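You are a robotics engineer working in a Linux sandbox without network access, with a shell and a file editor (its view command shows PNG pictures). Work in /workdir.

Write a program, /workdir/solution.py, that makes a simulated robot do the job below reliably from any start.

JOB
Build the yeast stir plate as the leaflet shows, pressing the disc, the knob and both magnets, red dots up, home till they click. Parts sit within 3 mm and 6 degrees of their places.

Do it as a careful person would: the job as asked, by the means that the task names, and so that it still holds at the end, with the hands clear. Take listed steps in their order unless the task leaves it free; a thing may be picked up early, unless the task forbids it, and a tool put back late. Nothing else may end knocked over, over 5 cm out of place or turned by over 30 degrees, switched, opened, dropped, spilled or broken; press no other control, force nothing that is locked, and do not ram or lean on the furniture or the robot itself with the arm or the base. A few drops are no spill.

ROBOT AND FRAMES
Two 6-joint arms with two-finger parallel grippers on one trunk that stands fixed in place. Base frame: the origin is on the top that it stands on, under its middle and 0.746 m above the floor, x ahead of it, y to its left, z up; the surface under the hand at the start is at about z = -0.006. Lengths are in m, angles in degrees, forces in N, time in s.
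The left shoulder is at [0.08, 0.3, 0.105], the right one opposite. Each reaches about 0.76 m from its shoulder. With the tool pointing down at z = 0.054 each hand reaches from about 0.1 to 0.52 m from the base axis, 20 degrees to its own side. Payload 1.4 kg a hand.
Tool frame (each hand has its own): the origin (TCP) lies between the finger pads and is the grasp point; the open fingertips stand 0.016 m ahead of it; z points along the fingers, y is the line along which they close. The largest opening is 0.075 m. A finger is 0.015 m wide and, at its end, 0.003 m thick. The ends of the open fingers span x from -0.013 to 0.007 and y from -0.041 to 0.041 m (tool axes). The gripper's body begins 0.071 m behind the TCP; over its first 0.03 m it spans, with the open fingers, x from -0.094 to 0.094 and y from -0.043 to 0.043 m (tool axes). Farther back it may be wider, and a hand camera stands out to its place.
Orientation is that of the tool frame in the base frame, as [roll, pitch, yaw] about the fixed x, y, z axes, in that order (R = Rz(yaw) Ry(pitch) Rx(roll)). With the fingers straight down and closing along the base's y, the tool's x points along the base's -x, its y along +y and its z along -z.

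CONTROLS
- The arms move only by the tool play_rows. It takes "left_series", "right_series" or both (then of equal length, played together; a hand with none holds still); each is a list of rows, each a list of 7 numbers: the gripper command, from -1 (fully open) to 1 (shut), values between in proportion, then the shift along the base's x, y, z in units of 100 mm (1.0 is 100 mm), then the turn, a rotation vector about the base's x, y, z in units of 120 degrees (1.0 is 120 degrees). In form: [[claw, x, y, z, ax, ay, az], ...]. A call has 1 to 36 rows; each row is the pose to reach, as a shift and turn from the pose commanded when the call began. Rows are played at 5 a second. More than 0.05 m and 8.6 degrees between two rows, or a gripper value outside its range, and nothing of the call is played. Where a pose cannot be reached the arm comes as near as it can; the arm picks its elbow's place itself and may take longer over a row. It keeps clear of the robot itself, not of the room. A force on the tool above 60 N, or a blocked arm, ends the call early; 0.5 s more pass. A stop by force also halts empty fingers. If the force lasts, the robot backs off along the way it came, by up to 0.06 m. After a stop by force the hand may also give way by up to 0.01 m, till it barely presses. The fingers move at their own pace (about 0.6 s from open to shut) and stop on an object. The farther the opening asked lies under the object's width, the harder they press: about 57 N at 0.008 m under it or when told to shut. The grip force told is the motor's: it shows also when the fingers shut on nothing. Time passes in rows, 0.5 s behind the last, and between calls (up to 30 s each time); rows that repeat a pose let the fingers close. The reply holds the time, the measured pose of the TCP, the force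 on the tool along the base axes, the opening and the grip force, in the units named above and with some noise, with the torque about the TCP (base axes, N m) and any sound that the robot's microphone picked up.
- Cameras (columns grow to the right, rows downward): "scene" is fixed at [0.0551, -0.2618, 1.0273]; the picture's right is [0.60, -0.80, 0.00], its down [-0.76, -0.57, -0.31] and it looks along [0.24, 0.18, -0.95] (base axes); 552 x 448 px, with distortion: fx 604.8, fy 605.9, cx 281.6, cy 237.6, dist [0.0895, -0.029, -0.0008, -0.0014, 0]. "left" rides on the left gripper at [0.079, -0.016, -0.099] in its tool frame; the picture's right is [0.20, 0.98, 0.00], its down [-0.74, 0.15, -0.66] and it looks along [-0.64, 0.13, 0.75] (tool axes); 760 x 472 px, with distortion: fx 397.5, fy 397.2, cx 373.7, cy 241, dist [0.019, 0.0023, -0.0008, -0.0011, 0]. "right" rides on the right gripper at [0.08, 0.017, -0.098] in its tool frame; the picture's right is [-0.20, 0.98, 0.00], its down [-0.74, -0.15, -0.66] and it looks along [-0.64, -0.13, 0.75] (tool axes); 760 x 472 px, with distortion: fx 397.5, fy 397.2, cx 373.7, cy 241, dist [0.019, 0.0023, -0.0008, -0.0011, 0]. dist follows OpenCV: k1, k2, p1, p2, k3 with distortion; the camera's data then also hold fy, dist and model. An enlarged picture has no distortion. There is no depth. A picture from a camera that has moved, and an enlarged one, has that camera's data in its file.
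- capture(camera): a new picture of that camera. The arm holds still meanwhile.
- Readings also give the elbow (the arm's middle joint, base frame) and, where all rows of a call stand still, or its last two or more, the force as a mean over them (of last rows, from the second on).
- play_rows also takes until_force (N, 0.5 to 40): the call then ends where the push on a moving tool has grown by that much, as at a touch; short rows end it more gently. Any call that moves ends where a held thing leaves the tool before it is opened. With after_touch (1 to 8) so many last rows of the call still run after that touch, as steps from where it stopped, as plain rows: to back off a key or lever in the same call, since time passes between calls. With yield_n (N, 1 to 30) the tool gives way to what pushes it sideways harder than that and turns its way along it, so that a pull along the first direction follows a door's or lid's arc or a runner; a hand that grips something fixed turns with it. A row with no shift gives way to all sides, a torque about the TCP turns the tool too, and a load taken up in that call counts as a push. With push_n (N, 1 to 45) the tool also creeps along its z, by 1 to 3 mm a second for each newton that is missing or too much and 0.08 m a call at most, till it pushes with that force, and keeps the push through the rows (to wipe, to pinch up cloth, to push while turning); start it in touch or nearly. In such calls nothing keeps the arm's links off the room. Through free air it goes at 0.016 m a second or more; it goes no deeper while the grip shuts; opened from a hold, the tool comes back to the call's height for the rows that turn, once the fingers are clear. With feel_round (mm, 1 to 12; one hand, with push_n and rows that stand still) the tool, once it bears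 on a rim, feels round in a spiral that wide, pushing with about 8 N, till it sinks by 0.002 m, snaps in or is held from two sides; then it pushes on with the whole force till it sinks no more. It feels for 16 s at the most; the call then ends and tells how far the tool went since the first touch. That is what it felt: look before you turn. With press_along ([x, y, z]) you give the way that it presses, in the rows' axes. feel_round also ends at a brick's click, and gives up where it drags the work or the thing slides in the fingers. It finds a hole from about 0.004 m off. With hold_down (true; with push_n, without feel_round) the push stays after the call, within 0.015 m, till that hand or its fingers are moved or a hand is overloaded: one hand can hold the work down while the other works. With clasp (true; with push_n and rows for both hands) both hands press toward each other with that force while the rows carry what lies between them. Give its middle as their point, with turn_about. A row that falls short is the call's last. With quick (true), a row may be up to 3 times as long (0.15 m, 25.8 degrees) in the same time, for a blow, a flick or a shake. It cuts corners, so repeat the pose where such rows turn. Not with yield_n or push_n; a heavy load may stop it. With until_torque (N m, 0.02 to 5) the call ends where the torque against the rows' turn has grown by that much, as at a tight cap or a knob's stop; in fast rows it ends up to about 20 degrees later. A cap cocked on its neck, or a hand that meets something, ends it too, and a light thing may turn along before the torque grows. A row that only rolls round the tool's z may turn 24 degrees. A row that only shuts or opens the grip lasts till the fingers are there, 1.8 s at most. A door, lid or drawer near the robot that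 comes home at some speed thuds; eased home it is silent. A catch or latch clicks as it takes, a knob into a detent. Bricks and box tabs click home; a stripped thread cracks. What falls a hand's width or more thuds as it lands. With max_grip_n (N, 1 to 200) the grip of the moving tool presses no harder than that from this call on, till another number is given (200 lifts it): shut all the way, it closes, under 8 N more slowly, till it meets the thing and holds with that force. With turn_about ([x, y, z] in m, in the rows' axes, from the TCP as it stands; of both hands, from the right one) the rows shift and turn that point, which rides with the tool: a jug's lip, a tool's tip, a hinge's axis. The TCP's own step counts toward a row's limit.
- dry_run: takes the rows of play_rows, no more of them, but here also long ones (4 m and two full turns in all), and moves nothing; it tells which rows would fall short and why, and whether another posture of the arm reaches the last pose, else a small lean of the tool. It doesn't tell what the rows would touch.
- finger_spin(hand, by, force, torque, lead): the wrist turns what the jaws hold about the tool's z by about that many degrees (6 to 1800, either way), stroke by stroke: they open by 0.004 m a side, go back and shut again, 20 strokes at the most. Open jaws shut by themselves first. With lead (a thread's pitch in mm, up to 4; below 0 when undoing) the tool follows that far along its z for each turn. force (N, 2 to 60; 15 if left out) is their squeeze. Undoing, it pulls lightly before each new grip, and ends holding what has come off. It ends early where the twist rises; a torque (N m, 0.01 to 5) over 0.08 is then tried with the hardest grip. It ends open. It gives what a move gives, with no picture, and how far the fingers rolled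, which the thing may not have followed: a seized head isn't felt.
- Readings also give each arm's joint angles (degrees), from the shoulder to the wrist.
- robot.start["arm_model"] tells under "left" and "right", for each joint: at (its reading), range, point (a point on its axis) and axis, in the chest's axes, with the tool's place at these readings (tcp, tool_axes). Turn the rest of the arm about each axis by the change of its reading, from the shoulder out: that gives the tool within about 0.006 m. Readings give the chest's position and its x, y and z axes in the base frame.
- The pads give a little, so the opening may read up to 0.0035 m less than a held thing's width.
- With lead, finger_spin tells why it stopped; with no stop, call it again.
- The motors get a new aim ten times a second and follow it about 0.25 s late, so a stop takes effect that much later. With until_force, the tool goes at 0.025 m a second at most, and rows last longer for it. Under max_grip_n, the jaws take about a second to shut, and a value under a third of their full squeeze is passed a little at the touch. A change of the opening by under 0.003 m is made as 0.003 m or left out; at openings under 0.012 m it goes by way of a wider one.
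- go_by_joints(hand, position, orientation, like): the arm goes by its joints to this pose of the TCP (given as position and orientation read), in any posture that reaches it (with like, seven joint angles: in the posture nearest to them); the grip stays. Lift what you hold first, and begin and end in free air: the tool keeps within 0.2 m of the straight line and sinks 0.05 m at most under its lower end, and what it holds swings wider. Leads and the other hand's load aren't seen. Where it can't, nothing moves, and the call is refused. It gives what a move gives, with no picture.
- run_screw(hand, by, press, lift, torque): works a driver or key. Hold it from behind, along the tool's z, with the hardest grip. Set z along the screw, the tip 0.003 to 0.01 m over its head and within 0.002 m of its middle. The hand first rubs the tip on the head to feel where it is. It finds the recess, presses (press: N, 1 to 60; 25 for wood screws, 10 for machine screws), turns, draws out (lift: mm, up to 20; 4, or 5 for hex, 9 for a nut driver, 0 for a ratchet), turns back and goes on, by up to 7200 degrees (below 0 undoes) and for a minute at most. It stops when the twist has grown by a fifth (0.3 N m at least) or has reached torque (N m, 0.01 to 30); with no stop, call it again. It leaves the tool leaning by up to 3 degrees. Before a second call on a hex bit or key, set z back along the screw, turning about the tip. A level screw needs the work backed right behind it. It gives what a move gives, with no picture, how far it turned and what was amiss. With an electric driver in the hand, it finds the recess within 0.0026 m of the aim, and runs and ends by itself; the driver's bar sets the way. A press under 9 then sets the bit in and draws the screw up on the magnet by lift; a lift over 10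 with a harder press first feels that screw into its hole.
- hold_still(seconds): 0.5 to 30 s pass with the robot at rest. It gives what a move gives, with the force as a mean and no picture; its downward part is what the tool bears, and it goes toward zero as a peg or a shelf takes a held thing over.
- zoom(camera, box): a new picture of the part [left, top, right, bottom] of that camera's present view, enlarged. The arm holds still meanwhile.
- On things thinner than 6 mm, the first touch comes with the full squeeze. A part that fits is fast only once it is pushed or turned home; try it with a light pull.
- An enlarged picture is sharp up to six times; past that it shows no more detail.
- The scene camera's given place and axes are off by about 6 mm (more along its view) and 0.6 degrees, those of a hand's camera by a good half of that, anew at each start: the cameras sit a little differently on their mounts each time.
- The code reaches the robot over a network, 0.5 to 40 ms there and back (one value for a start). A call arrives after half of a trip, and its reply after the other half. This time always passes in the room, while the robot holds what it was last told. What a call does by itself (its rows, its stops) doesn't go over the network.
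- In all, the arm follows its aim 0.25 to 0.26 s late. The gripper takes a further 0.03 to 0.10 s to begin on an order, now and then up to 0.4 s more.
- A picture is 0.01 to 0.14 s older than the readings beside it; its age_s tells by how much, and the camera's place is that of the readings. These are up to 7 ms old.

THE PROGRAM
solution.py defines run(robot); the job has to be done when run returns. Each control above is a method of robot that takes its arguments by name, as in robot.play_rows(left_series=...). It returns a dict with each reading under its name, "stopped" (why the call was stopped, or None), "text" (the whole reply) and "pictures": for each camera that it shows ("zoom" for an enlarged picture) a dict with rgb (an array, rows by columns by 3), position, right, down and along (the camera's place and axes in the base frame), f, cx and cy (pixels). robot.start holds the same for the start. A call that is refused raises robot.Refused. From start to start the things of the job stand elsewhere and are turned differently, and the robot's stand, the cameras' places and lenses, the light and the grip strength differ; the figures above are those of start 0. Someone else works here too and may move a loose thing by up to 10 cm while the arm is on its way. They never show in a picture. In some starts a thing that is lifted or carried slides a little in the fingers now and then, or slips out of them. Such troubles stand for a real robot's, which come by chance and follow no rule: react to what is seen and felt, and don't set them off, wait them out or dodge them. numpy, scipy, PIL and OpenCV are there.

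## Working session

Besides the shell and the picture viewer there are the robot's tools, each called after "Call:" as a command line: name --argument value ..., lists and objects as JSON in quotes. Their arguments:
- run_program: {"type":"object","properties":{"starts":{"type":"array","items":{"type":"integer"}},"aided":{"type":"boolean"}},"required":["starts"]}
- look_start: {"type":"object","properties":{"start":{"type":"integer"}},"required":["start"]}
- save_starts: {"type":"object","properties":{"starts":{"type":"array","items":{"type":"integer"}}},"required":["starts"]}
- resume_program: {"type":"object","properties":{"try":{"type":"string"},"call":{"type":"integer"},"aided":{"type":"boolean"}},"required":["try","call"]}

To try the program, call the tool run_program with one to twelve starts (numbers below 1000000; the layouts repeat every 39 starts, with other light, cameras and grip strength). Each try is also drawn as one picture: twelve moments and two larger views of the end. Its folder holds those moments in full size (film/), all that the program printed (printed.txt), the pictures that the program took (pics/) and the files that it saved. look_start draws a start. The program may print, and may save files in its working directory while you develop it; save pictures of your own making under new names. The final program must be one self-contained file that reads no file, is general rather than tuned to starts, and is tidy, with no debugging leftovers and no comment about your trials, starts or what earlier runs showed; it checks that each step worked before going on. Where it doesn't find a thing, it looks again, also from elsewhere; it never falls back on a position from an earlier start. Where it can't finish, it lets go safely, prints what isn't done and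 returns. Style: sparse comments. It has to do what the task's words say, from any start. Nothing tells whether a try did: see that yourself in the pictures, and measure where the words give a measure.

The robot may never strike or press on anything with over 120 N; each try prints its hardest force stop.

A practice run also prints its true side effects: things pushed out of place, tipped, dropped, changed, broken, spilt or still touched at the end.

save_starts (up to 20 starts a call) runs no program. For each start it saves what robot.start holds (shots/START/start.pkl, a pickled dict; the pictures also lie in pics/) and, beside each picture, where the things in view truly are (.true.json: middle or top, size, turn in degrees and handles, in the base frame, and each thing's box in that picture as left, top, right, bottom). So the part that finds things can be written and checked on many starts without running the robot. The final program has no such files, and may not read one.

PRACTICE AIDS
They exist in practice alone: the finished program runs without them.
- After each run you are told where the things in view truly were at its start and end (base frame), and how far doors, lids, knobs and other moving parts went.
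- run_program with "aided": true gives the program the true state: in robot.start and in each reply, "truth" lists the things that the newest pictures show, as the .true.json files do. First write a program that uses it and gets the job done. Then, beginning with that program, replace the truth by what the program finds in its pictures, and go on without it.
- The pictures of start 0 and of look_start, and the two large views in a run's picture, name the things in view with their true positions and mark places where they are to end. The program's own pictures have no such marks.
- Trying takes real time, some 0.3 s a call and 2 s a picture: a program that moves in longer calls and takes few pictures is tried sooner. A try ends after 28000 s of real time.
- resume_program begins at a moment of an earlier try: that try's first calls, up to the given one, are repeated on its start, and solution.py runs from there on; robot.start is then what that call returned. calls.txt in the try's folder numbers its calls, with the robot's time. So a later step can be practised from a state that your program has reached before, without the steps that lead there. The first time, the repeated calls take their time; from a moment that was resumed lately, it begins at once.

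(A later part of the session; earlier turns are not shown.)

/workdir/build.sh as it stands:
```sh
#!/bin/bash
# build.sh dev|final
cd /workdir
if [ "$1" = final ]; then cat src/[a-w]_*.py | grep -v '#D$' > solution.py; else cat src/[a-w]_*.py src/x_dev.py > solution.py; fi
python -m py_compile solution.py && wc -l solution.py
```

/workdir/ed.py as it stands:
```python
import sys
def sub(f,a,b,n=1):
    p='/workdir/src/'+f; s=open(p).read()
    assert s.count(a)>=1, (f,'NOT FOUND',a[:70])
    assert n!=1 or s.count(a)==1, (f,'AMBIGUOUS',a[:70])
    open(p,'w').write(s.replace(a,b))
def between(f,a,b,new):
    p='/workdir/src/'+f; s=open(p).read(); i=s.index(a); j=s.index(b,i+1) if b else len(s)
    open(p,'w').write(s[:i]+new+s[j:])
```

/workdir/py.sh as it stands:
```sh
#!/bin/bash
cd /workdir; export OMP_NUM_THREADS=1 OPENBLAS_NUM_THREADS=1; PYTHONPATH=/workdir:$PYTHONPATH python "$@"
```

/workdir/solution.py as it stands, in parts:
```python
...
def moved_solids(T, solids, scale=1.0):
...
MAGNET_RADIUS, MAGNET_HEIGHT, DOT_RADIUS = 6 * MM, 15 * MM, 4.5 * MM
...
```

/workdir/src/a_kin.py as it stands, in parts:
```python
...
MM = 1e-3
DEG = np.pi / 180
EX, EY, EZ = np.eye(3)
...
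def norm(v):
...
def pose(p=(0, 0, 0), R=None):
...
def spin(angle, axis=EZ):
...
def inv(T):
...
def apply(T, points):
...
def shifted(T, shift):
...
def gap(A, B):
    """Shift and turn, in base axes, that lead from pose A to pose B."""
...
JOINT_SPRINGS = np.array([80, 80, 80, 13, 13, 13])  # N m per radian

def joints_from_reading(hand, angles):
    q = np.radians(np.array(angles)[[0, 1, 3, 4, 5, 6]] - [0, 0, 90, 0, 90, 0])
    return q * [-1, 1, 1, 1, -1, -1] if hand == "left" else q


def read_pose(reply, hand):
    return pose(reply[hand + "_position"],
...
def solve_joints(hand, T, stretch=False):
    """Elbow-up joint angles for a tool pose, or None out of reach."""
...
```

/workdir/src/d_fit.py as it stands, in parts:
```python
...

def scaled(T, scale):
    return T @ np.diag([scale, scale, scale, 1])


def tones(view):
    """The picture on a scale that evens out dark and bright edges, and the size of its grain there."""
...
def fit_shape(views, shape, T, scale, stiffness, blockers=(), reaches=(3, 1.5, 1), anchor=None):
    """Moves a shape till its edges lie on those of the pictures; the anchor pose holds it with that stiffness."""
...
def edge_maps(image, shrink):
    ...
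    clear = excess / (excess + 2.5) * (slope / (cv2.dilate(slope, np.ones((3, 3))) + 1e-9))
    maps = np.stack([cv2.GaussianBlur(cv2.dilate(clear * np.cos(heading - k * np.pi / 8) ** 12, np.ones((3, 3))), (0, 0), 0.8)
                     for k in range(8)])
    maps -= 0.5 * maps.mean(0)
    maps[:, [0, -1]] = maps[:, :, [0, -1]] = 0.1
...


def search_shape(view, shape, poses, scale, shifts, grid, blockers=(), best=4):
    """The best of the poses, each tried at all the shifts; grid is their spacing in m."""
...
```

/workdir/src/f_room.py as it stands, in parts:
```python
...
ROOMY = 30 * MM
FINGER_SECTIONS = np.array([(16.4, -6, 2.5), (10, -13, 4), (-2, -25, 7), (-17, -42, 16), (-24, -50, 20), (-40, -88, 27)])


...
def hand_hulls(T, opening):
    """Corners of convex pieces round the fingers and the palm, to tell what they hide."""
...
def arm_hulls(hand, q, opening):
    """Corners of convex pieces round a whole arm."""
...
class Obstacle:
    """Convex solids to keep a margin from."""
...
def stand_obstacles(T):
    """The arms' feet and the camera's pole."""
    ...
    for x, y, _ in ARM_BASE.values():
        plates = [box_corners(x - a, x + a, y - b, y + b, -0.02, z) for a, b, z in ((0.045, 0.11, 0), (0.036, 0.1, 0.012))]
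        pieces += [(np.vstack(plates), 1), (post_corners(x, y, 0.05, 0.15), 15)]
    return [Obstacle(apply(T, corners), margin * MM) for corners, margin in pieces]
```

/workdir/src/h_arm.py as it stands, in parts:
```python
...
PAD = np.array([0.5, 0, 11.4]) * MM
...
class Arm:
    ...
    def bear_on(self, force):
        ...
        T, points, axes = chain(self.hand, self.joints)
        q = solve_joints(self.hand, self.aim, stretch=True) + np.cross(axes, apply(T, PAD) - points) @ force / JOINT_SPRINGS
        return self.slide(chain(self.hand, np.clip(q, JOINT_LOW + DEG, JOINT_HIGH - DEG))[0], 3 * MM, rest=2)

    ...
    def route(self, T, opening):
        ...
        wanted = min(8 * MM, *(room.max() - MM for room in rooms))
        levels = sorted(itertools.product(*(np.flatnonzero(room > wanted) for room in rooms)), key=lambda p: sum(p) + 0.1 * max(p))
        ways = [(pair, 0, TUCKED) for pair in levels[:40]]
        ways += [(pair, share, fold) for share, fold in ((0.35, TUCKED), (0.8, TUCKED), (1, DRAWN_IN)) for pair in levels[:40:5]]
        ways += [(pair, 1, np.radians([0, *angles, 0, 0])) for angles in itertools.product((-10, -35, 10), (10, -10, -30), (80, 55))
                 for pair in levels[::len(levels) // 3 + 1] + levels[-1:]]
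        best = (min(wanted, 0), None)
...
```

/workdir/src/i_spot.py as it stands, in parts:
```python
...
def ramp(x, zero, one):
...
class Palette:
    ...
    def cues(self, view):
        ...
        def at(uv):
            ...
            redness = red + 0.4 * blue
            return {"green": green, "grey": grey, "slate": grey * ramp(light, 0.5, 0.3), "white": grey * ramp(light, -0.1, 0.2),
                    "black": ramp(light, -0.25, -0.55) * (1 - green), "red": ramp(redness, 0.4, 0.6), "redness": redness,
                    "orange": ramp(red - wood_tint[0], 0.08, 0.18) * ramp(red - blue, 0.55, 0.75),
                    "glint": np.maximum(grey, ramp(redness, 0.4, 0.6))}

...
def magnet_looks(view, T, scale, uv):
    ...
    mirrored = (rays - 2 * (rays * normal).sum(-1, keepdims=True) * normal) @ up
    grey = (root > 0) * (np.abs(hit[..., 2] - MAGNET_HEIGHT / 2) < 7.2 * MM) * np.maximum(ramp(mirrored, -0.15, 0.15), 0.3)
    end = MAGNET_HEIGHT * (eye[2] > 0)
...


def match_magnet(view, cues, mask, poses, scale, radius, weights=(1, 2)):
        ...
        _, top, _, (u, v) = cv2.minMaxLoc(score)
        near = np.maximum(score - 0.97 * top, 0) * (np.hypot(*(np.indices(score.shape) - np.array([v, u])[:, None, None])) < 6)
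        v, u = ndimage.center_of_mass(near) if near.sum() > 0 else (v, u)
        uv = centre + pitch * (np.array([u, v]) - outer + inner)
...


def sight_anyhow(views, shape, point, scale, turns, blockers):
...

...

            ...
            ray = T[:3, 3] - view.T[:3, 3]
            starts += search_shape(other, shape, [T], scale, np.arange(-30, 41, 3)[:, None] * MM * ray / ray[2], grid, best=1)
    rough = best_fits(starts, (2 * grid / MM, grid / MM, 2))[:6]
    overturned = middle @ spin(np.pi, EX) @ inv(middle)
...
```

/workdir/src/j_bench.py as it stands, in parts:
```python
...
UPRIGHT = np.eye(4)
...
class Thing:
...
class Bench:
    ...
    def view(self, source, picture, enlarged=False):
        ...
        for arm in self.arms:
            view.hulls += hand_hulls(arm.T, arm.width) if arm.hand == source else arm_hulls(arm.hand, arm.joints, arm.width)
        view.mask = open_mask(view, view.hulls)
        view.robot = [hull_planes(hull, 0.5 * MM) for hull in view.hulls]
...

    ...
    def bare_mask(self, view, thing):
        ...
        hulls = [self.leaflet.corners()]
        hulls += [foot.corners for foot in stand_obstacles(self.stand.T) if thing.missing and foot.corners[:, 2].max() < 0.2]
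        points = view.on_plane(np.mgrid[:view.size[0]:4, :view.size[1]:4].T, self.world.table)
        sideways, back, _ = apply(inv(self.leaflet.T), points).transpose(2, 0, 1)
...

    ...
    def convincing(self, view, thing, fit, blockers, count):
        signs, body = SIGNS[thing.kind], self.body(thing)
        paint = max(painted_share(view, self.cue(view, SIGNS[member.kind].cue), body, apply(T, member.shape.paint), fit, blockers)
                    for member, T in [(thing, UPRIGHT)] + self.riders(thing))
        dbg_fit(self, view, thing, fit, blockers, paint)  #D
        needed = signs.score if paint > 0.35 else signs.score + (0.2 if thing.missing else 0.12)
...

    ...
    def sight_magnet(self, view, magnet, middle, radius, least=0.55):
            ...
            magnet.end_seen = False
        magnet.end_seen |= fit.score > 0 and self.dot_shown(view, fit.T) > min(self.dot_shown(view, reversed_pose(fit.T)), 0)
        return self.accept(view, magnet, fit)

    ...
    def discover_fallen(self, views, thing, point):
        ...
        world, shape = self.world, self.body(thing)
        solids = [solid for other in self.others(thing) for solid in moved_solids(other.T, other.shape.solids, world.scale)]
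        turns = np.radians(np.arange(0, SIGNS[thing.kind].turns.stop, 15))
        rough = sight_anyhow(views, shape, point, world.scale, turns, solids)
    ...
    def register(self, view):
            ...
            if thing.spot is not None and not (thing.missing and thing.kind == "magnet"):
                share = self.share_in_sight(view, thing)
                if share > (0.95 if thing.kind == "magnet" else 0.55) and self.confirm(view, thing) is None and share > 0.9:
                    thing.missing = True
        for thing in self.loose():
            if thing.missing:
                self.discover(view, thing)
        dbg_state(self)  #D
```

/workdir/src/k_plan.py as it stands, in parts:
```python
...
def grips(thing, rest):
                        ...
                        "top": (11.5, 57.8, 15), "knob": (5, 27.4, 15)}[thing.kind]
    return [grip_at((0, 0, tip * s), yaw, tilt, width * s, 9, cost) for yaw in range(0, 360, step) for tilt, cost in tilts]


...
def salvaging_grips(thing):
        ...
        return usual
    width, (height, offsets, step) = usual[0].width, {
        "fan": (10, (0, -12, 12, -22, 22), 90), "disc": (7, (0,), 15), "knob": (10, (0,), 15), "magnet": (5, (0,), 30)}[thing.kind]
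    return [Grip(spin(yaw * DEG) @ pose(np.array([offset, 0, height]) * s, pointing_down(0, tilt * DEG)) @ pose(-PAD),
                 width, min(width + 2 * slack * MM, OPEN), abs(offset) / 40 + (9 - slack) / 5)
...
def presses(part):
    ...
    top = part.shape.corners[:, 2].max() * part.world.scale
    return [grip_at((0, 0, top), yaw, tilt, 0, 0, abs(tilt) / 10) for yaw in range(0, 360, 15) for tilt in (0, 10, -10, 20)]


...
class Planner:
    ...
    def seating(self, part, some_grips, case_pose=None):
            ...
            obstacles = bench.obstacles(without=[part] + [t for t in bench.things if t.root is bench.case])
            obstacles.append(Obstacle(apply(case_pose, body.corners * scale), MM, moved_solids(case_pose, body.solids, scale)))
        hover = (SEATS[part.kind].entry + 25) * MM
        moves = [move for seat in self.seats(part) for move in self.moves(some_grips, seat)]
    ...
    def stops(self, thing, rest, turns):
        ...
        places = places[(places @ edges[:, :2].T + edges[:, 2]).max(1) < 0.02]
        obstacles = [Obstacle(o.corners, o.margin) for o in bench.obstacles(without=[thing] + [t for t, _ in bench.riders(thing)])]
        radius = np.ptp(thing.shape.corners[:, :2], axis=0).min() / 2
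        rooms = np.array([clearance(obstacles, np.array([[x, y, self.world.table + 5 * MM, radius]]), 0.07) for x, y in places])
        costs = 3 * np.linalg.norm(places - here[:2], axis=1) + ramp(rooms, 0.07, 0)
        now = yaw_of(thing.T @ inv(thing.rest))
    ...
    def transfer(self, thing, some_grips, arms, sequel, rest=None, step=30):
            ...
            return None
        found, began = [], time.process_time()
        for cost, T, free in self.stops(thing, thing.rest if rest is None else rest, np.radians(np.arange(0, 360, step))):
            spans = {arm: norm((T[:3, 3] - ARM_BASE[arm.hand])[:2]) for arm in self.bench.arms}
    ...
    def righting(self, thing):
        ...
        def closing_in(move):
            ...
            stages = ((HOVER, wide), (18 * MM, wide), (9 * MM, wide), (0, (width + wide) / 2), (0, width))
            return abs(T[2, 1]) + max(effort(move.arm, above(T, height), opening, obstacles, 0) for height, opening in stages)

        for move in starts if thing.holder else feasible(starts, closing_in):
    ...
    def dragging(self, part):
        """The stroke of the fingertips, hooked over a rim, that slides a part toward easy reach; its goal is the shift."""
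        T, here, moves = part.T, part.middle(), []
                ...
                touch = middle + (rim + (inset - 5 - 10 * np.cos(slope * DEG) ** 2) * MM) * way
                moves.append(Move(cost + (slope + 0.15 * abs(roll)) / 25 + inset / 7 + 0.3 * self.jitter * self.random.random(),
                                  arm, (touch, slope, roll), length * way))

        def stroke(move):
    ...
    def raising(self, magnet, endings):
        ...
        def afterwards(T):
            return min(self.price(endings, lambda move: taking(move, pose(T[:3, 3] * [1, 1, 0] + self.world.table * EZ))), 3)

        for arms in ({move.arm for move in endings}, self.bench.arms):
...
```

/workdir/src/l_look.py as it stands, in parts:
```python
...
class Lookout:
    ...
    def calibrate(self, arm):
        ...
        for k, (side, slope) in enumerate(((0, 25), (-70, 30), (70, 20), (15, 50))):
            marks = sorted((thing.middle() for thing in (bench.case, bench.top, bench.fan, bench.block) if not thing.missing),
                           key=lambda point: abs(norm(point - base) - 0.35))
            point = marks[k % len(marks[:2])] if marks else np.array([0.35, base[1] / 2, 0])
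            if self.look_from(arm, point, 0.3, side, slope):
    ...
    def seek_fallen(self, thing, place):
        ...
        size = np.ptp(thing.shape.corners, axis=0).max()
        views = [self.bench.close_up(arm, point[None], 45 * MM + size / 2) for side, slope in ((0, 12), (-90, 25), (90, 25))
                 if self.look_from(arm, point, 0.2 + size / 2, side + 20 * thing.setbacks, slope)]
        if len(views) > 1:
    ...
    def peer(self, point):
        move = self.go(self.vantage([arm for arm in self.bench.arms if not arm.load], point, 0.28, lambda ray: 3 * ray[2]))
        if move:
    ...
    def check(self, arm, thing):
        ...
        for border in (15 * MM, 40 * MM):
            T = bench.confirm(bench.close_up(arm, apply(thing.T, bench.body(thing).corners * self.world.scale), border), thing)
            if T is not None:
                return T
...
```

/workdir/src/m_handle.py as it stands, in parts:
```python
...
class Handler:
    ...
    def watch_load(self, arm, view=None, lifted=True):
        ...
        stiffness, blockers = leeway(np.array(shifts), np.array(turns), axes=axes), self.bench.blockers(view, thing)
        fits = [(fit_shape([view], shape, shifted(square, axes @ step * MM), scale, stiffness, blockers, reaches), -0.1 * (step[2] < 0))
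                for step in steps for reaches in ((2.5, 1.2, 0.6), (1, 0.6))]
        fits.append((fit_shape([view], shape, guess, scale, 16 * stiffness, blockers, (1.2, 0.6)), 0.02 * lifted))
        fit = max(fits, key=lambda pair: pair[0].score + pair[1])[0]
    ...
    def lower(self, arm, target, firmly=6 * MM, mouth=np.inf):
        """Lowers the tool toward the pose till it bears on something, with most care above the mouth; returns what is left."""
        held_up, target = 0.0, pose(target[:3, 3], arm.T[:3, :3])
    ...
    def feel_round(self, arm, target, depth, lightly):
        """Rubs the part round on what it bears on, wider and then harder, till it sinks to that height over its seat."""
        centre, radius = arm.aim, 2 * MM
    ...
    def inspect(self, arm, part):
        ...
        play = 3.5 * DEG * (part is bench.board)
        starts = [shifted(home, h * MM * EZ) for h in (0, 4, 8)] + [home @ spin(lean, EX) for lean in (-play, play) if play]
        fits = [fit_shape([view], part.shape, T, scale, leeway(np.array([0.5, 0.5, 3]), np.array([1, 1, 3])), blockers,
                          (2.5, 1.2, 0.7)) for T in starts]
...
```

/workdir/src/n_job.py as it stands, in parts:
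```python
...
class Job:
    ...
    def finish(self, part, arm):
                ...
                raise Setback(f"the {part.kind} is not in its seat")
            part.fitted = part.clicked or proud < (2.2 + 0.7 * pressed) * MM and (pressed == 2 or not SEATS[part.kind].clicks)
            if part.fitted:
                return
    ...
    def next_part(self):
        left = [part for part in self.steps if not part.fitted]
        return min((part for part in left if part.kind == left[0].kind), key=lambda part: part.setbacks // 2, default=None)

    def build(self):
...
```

```bash
cd /workdir && cat > tmp/e1.py <<'EOF'
from ed import *
sub('d_fit.py','''def scaled(T, scale):
    return T @ np.diag([scale, scale, scale, 1])


''','')
sub('a_kin.py','''def joints_from_reading(hand, angles):
    q = np.radians(np.array(angles)[[0, 1, 3, 4, 5, 6]] - [0, 0, 90, 0, 90, 0])
    return q * [-1, 1, 1, 1, -1, -1] if hand == "left" else q


''','')
sub('d_fit.py','''    maps = np.stack([cv2.GaussianBlur(cv2.dilate(clear * np.cos(heading - k * np.pi / 8) ** 12, np.ones((3, 3))), (0, 0), 0.8)
                     for k in range(8)])
''','''    layers = [cv2.dilate(clear * np.cos(heading - k * np.pi / 8) ** 12, np.ones((3, 3))) for k in range(8)]
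    maps = np.stack([cv2.GaussianBlur(layer, (0, 0), 0.8) for layer in layers])
''')
sub('f_room.py','''(-2, -25, 7), (-17, -42, 16),''','''(-2, -25, 7),
                            (-17, -42, 16),''')
sub('f_room.py','''-0.02, z) for a, b, z in''','''-0.02, z)
                  for a, b, z in''')
sub('h_arm.py','''        q = solve_joints(self.hand, self.aim, stretch=True) + np.cross(axes, apply(T, PAD) - points) @ force / JOINT_SPRINGS
''','''        torques = np.cross(axes, apply(T, PAD) - points) @ force
        q = solve_joints(self.hand, self.aim, stretch=True) + torques / JOINT_SPRINGS
''')
sub('h_arm.py','''for room in rooms)), key=lambda p''','''for room in rooms)),
                        key=lambda p''')
sub('h_arm.py','''(1, DRAWN_IN)) for pair in levels[:40:5]]''','''(1, DRAWN_IN))
                 for pair in levels[:40:5]]''')
sub('h_arm.py','''*angles, 0, 0])) for angles in''','''*angles, 0, 0]))
                 for angles in''')
sub('i_spot.py','''            return {"green": green, "grey": grey, "slate": grey * ramp(light, 0.5, 0.3), "white": grey * ramp(light, -0.1, 0.2),
                    "black": ramp(light, -0.25, -0.55) * (1 - green), "red": ramp(redness, 0.4, 0.6), "redness": redness,
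''','''            return {"green": green, "grey": grey, "redness": redness,
                    "slate": grey * ramp(light, 0.5, 0.3), "white": grey * ramp(light, -0.1, 0.2),
                    "black": ramp(light, -0.25, -0.55) * (1 - green), "red": ramp(redness, 0.4, 0.6),
''')
sub('i_spot.py','''    grey = (root > 0) * (np.abs(hit[..., 2] - MAGNET_HEIGHT / 2) < 7.2 * MM) * np.maximum(''','''    on_mantle = (root > 0) * (np.abs(hit[..., 2] - MAGNET_HEIGHT / 2) < 7.2 * MM)
    grey = on_mantle * np.maximum(''')
sub('i_spot.py','''        near = np.maximum(score - 0.97 * top, 0) * (np.hypot(*(np.indices(score.shape) - np.array([v, u])[:, None, None])) < 6)
''','''        from_peak = np.hypot(*(np.indices(score.shape) - np.array([v, u])[:, None, None]))
        near = np.maximum(score - 0.97 * top, 0) * (from_peak < 6)
''')
sub('i_spot.py','''            starts += search_shape(other, shape, [T], scale, np.arange(-30, 41, 3)[:, None] * MM * ray / ray[2], grid, best=1)
''','''            along_ray = np.arange(-30, 41, 3)[:, None] * MM * ray / ray[2]
            starts += search_shape(other, shape, [T], scale, along_ray, grid, best=1)
''')
sub('j_bench.py','''            view.hulls += hand_hulls(arm.T, arm.width) if arm.hand == source else arm_hulls(arm.hand, arm.joints, arm.width)
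''','''            own = arm.hand == source
            view.hulls += hand_hulls(arm.T, arm.width) if own else arm_hulls(arm.hand, arm.joints, arm.width)
''')
sub('j_bench.py','''        hulls += [foot.corners for foot in stand_obstacles(self.stand.T) if thing.missing and foot.corners[:, 2].max() < 0.2]
''','''        if thing.missing:
            hulls += [foot.corners for foot in stand_obstacles(self.stand.T) if foot.corners[:, 2].max() < 0.2]
''')
sub('j_bench.py','''        paint = max(painted_share(view, self.cue(view, SIGNS[member.kind].cue), body, apply(T, member.shape.paint), fit, blockers)
                    for member, T in [(thing, UPRIGHT)] + self.riders(thing))
''','''        paint = max(painted_share(view, self.cue(view, SIGNS[member.kind].cue), body, apply(T, member.shape.paint),
                                  fit, blockers) for member, T in [(thing, UPRIGHT)] + self.riders(thing))
''')
sub('j_bench.py','''        magnet.end_seen |= fit.score > 0 and self.dot_shown(''','''        if fit.score > 0:
            magnet.end_seen |= self.dot_shown(''')
sub('j_bench.py','''[solid for other in self.others(thing) for solid in moved''','''[solid for other in self.others(thing)
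                  for solid in moved''')
sub('j_bench.py','''                share = self.share_in_sight(view, thing)
                if share > (0.95 if thing.kind == "magnet" else 0.55) and''','''                share, enough = self.share_in_sight(view, thing), 0.95 if thing.kind == "magnet" else 0.55
                if share > enough and''')
sub('k_plan.py','''width * s, 9, cost) for yaw in range(0, 360, step) for''','''width * s, 9, cost)
            for yaw in range(0, 360, step) for''')
sub('k_plan.py','''    width, (height, offsets, step) = usual[0].width, {
        "fan": (10, (0, -12, 12, -22, 22), 90), "disc": (7, (0,), 15), "knob": (10, (0,), 15), "magnet": (5, (0,), 30)}[thing.kind]
''','''    width = usual[0].width
    height, offsets, step = {"fan": (10, (0, -12, 12, -22, 22), 90), "disc": (7, (0,), 15),
                             "knob": (10, (0,), 15), "magnet": (5, (0,), 30)}[thing.kind]
''')
sub('k_plan.py','''abs(tilt) / 10) for yaw in range(0, 360, 15)''','''abs(tilt) / 10)
            for yaw in range(0, 360, 15)''')
sub('k_plan.py','''            obstacles.append(Obstacle(apply(case_pose, body.corners * scale), MM, moved_solids(case_pose, body.solids, scale)))
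''','''            solids = moved_solids(case_pose, body.solids, scale)
            obstacles.append(Obstacle(apply(case_pose, body.corners * scale), MM, solids))
''')
sub('k_plan.py','''        obstacles = [Obstacle(o.corners, o.margin) for o in bench.obstacles(without=[thing] + [t for t, _ in bench.riders(thing)])]
''','''        own = [thing] + [other for other, _ in bench.riders(thing)]
        obstacles = [Obstacle(o.corners, o.margin) for o in bench.obstacles(without=own)]
''')
sub('k_plan.py',''', 0.07) for x, y in places])''',''', 0.07)
                          for x, y in places])''')
sub('k_plan.py','''        found, began = [], time.process_time()
        for cost, T, free in self.stops(thing, thing.rest if rest is None else rest, np.radians(np.arange(0, 360, step))):''','''        found, began, turns = [], time.process_time(), np.radians(np.arange(0, 360, step))
        for cost, T, free in self.stops(thing, thing.rest if rest is None else rest, turns):''')
sub('k_plan.py','''opening, obstacles, 0) for height, opening in stages)''','''opening, obstacles, 0)
                                      for height, opening in stages)''')
sub('k_plan.py','''"""The stroke of the fingertips, hooked over a rim, that slides a part toward easy reach; its goal is the shift."""''','''"""The stroke of the fingertips that slides a part toward easy reach; its goal is the shift."""''')
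sub('k_plan.py','''                moves.append(Move(cost + (slope + 0.15 * abs(roll)) / 25 + inset / 7 + 0.3 * self.jitter * self.random.random(),
                                  arm, (touch, slope, roll), length * way))
''','''                extra = (slope + 0.15 * abs(roll)) / 25 + inset / 7 + 0.3 * self.jitter * self.random.random()
                moves.append(Move(cost + extra, arm, (touch, slope, roll), length * way))
''')
sub('k_plan.py','''            return min(self.price(endings, lambda move: taking(move, pose(T[:3, 3] * [1, 1, 0] + self.world.table * EZ))), 3)
''','''            standing = pose([*T[:2, 3], self.world.table])
            return min(self.price(endings, lambda move: taking(move, standing)), 3)
''')
sub('l_look.py','''            marks = sorted((thing.middle() for thing in (bench.case, bench.top, bench.fan, bench.block) if not thing.missing),
                           key=lambda point: abs(norm(point - base) - 0.35))
''','''            marks = [thing.middle() for thing in (bench.case, bench.top, bench.fan, bench.block) if not thing.missing]
            marks.sort(key=lambda point: abs(norm(point - base) - 0.35))
''')
sub('l_look.py','''45 * MM + size / 2) for side, slope in''','''45 * MM + size / 2)
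                 for side, slope in''')
sub('l_look.py','''        move = self.go(self.vantage([arm for arm in self.bench.arms if not arm.load], point, 0.28, lambda''','''        free = [arm for arm in self.bench.arms if not arm.load]
        move = self.go(self.vantage(free, point, 0.28, lambda''')
sub('l_look.py','''            T = bench.confirm(bench.close_up(arm, apply(thing.T, bench.body(thing).corners * self.world.scale), border), thing)
''','''            corners = apply(thing.T, bench.body(thing).corners * self.world.scale)
            T = bench.confirm(bench.close_up(arm, corners, border), thing)
''')
sub('m_handle.py','''        fits = [(fit_shape([view], shape, shifted(square, axes @ step * MM), scale, stiffness, blockers, reaches), -0.1 * (step[2] < 0))
                for step in steps for reaches in ((2.5, 1.2, 0.6), (1, 0.6))]
''','''        fits = [(fit_shape([view], shape, shifted(square, axes @ step * MM), scale, stiffness, blockers, reaches),
                 -0.1 * (step[2] < 0)) for step in steps for reaches in ((2.5, 1.2, 0.6), (1, 0.6))]
''')
sub('m_handle.py','''"""Lowers the tool toward the pose till it bears on something, with most care above the mouth; returns what is left."""''','''"""Lowers the tool till it bears on something, with most care above the mouth; returns the way left."""''')
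sub('m_handle.py','''"""Rubs the part round on what it bears on, wider and then harder, till it sinks to that height over its seat."""''','''"""Rubs the part round, wider and then harder, till it sinks to that height over its seat."""''')
sub('m_handle.py','''for h in (0, 4, 8)] + [home @ spin''','''for h in (0, 4, 8)]
        starts += [home @ spin''')
sub('n_job.py','''            part.fitted = part.clicked or proud < (2.2 + 0.7 * pressed) * MM and (pressed == 2 or not SEATS[part.kind].clicks)
''','''            sight_will_do = pressed == 2 or not SEATS[part.kind].clicks
            part.fitted = part.clicked or sight_will_do and proud < (2.2 + 0.7 * pressed) * MM
''')
sub('n_job.py','''        return min((part for part in left if part.kind == left[0].kind), key=lambda part: part.setbacks // 2, default=None)
''','''        alike = [part for part in left if part.kind == left[0].kind]
        return min(alike, key=lambda part: part.setbacks // 2, default=None)
''')
EOF
./py.sh tmp/e1.py; ./build.sh final; python tmp/lint.py;  grep -n '.\{121,\}' solution.py; grep -n "own\b\|free\b\|corners =\|layers\|extra\b" src/l_look.py src/d_fit.py | cut -c1-140; cat src/l_look.py | grep -v '#D$'
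```

```text
2708 solution.py
unused top ['run']
unused methods []
unused attrs set()
1735:        fit = max((fit_shape([view], magnet.shape, pivot @ spin(turn * DEG) @ inv(pivot) @ T, self.world.scale, stiffness,
src/l_look.py:52:            mount, R = self.world.mount(arm.hand), pointing_down(yaw * DEG, tilt * DEG)
src/l_look.py:67:        """Aims a camera at the point, so many degrees aside from the arm's own bearing and off the vertical."""
src/l_look.py:103:        free = [arm for arm in self.bench.arms if not arm.load]
src/l_look.py:104:        move = self.go(self.vantage(free, point, 0.28, lambda ray: 3 * ray[2]))
src/l_look.py:131:            corners = apply(thing.T, bench.body(thing).corners * self.world.scale)
src/d_fit.py:64:    """Pose and size of a shape, the share and the number of its edges found, and how sure each unknown is."""
src/d_fit.py:120:    layers = [cv2.dilate(clear * np.cos(heading - k * np.pi / 8) ** 12, np.ones((3, 3))) for k in range(8)]
src/d_fit.py:121:    maps = np.stack([cv2.GaussianBlur(layer, (0, 0), 0.8) for layer in layers])


# ----------------------------------------------------------- looking round

class Lookout:
    """Moves the arms so that the cameras see what is needed."""

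    def __init__(self, bench):
        self.bench, self.world = bench, bench.world

    def orient(self):
        """Finds the leaflet, which tells where the wall is and what white looks like."""
        bench, pictures = self.bench, self.bench.robot.start["pictures"]
        bench.learn_leaflet(bench.view("scene", pictures["scene"]))
        for arm in bench.arms:
            bench.learn_mount(arm, bench.view(arm.hand, pictures[arm.hand]))
        first_views = [bench.view(hand, pictures[hand]) for hand in HANDS]
        for fold, turn in ((TUCKED, 0), (DRAWN_IN, 0), (DRAWN_IN, 30), (DRAWN_IN, -60)):
            for arm in bench.arms:
                arm.slide(chain(arm.hand, [arm.joints[0] + turn * DEG, *fold[1:]])[0], 35 * MM)
            for source in bench.lenses:
                if source == "scene" or bench.leaflet_score < 0.6:
                    bench.learn_leaflet(bench.overview(source))
            if bench.leaflet:
                break
        else:
            raise Setback("the leaflet is not to be found")
        for view in first_views:
            bench.learn_colours(view)

    def take_stock(self):
        bench = self.bench
        self.clear_view()
        view = bench.mosaic()
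        bench.learn_stand(view)
        bench.learn_leaflet(bench.overview("scene"))
        bench.register(view)
        bench.learn_leaflet(bench.overview("scene"))

    def survey(self):
        self.clear_view()
        self.bench.register(self.bench.mosaic())

    def clear_view(self):
        for arm in self.bench.arms:
            arm.park()

    def vantage(self, arms, point, distance, cost):
        """The best move that has a camera look at the point; cost prices the direction of view."""
        obstacles, moves = self.bench.obstacles(), []
        for arm, yaw, tilt in itertools.product(arms, range(0, 360, 15), (-15, 0, 15, 30)):
            mount, R = self.world.mount(arm.hand), pointing_down(yaw * DEG, tilt * DEG)
            ray = R @ mount[:3, :3] @ unit([0, -0.27, 1])
            for span in distance * np.array([1, 1.3, 1.7]):
                T = pose(point - span * ray - R @ mount[:3, 3], R)
                if T[2, 3] > self.world.table + 75 * MM:
                    moves.append(Move(cost(ray) + span / distance, arm, None, T))
        return cheapest(moves, lambda move: effort(move.arm, move.goal, OPEN, obstacles, 0) + 3 * float(
            move.arm.room(solve_joints(move.arm.hand, move.goal, stretch=True), OPEN, obstacles) < 15 * MM))

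    def go(self, move):
        if move:
            move.arm.travel(move.goal, OPEN)
        return move

    def look_from(self, arm, point, distance, side, slope):
        """Aims a camera at the point, so many degrees aside from the arm's own bearing and off the vertical."""
        outward = rot(EZ * side * DEG) @ unit((point - ARM_BASE[arm.hand]) * [1, 1, 0])
        wanted = np.sin(slope * DEG) * outward - np.cos(slope * DEG) * EZ
        return self.go(self.vantage([arm], point, distance, lambda ray: 5 * angle_between(ray, wanted)))

    def calibrate(self, arm):
        """Looks at the larger things from several sides, which shows the errors of the arm's joints."""
        bench, base = self.bench, ARM_BASE[arm.hand]
        for k, (side, slope) in enumerate(((0, 25), (-70, 30), (70, 20), (15, 50))):
            marks = [thing.middle() for thing in (bench.case, bench.top, bench.fan, bench.block) if not thing.missing]
            marks.sort(key=lambda point: abs(norm(point - base) - 0.35))
            point = marks[k % len(marks[:2])] if marks else np.array([0.35, base[1] / 2, 0])
            if self.look_from(arm, point, 0.3, side, slope):
                bench.register(bench.overview(arm.hand))
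        arm.set_opening(25 * MM)
        bench.learn_mount(arm, bench.close_up(arm, apply(arm.T, finger_shape(arm.width).corners)))

    def seek_fallen(self, thing, place):
        """Looks from three sides at a place where the thing may lie anyhow."""
        point = np.append(place[:2], self.world.table + 32 * MM)
        arm = min(self.bench.arms, key=lambda arm: abs(norm(point - ARM_BASE[arm.hand]) - 0.35) + bool(arm.load))
        size = np.ptp(thing.shape.corners, axis=0).max()
        views = [self.bench.close_up(arm, point[None], 45 * MM + size / 2)
                 for side, slope in ((0, 12), (-90, 25), (90, 25))
                 if self.look_from(arm, point, 0.2 + size / 2, side + 20 * thing.setbacks, slope)]
        if len(views) > 1:
            self.bench.discover_fallen(views, thing, point)

    def glance(self, arm, inward, tilt):
        q = np.radians([-inward if arm.hand == "left" else inward, -9, 14, 85 - tilt, 0, 0])
        arm.other.park()
        if not arm.load and arm.room(q, OPEN, self.bench.obstacles(arm)) > 5 * MM:
            arm.travel(chain(arm.hand, q)[0], OPEN)
            self.bench.register(self.bench.overview(arm.hand))

    def peer(self, point):
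        free = [arm for arm in self.bench.arms if not arm.load]
        move = self.go(self.vantage(free, point, 0.28, lambda ray: 3 * ray[2]))
        if move:
            self.bench.register(self.bench.overview(move.arm.hand))

    def find(self, thing):
        """Searches in one way after another till the thing is found."""
        thing = thing.root
        last_seen = [thing.middle()] if thing.on_table else []
        searches = [self.survey] + [partial(self.glance, arm, *way) for arm in self.bench.arms
                                    for way in ((-20, 20), (15, 25), (50, 25), (60, 0), (20, -5), (-25, -5))]
        searches += [partial(self.peer, base * [1, 1, 0] + 0.16 * rot(EZ * bearing * DEG) @ EX)
                     for base in ARM_BASE.values() for bearing in (-60, 0, 60)]
        if thing.kind != "magnet":
            searches += [partial(self.seek_fallen, thing, place) for place in thing.hunches + last_seen]
            if thing.lost_at is not None:
                searches.insert(0, partial(self.seek_fallen, thing, thing.lost_at))
        for search in searches:
            if thing.missing:
                search()
        if thing.missing:
            self.bench.no_magnets.clear()
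            raise Setback(f"the {thing.kind} is not to be found")

    def check(self, arm, thing):
        """The pose of a thing of the table as this arm's camera shows it from where it is."""
        bench = self.bench
        for border in (15 * MM, 40 * MM):
            corners = apply(thing.T, bench.body(thing).corners * self.world.scale)
            T = bench.confirm(bench.close_up(arm, corners, border), thing)
            if T is not None:
                return T
        doubtful = thing.kind == "magnet" and not thing.end_seen
        if doubtful:
            bench.no_magnets.append(thing.middle())
        thing.missing = True
        bench.register(bench.overview(arm.hand))
        raise (Setback if thing.missing and not doubtful else Replan)(f"the {thing.kind} is not where it was")

    def face(self, thing, normal):
        """Looks at one side of a thing."""
        point = thing.middle()
        screens = [hull_planes(other.corners(), 5 * MM) for other in self.bench.others(thing.root)]
        move = self.go(self.vantage(self.bench.arms, point, 0.2, lambda ray: 4 * max(ray @ normal, -0.65)
                                    + 9 * hidden(screens, point[None] - 0.01 * ray, point - 0.2 * ray)[0]))
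        if not move:
            raise Setback(f"no camera gets a look at the {thing.kind}")
        self.check(move.arm, thing.root)
        return move.arm

    def find_dot(self, magnet):
        """Makes sure by one of its ends that this is a magnet, and which way it lies."""
        place, end = magnet.middle(), magnet.T[:3, 2]
        for normal in (end, -end):
            self.face(magnet, normal if abs(end[2]) < 0.5 else magnet.T[:3, 2] + EZ)
            if magnet.end_seen or magnet.rest is HEADLONG:
                return
        self.bench.no_magnets.append(place)
        magnet.lose()
        raise Replan("no red dot is to be seen")
```

```bash
cd /workdir && cat > tmp/e1.py <<'EOF'
from ed import *
sub('j_bench.py','''        fit = max((fit_shape([view], magnet.shape, pivot @ spin(turn * DEG) @ inv(pivot) @ T, self.world.scale, stiffness,
                             blockers, (2, 1, 0.5)) for turn in turns), key=lambda f: f.score)
        dbg_fit(self, view, magnet, fit, blockers, gap(T, fit.T)[0] / MM, gap(T, fit.T)[1] / DEG)  #D
        return fit
''','''        fits = [fit_shape([view], magnet.shape, pivot @ spin(turn * DEG) @ inv(pivot) @ T, self.world.scale, stiffness,
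                          blockers, (2, 1, 0.5)) for turn in turns]
        fit = max(fits, key=lambda fit: fit.score)  #D
        dbg_fit(self, view, magnet, fit, blockers, gap(T, fit.T)[0] / MM, gap(T, fit.T)[1] / DEG)  #D
        return max(fits, key=lambda fit: fit.score)
''')
EOF
./py.sh tmp/e1.py; ./build.sh dev
```

```text
2836 solution.py
```

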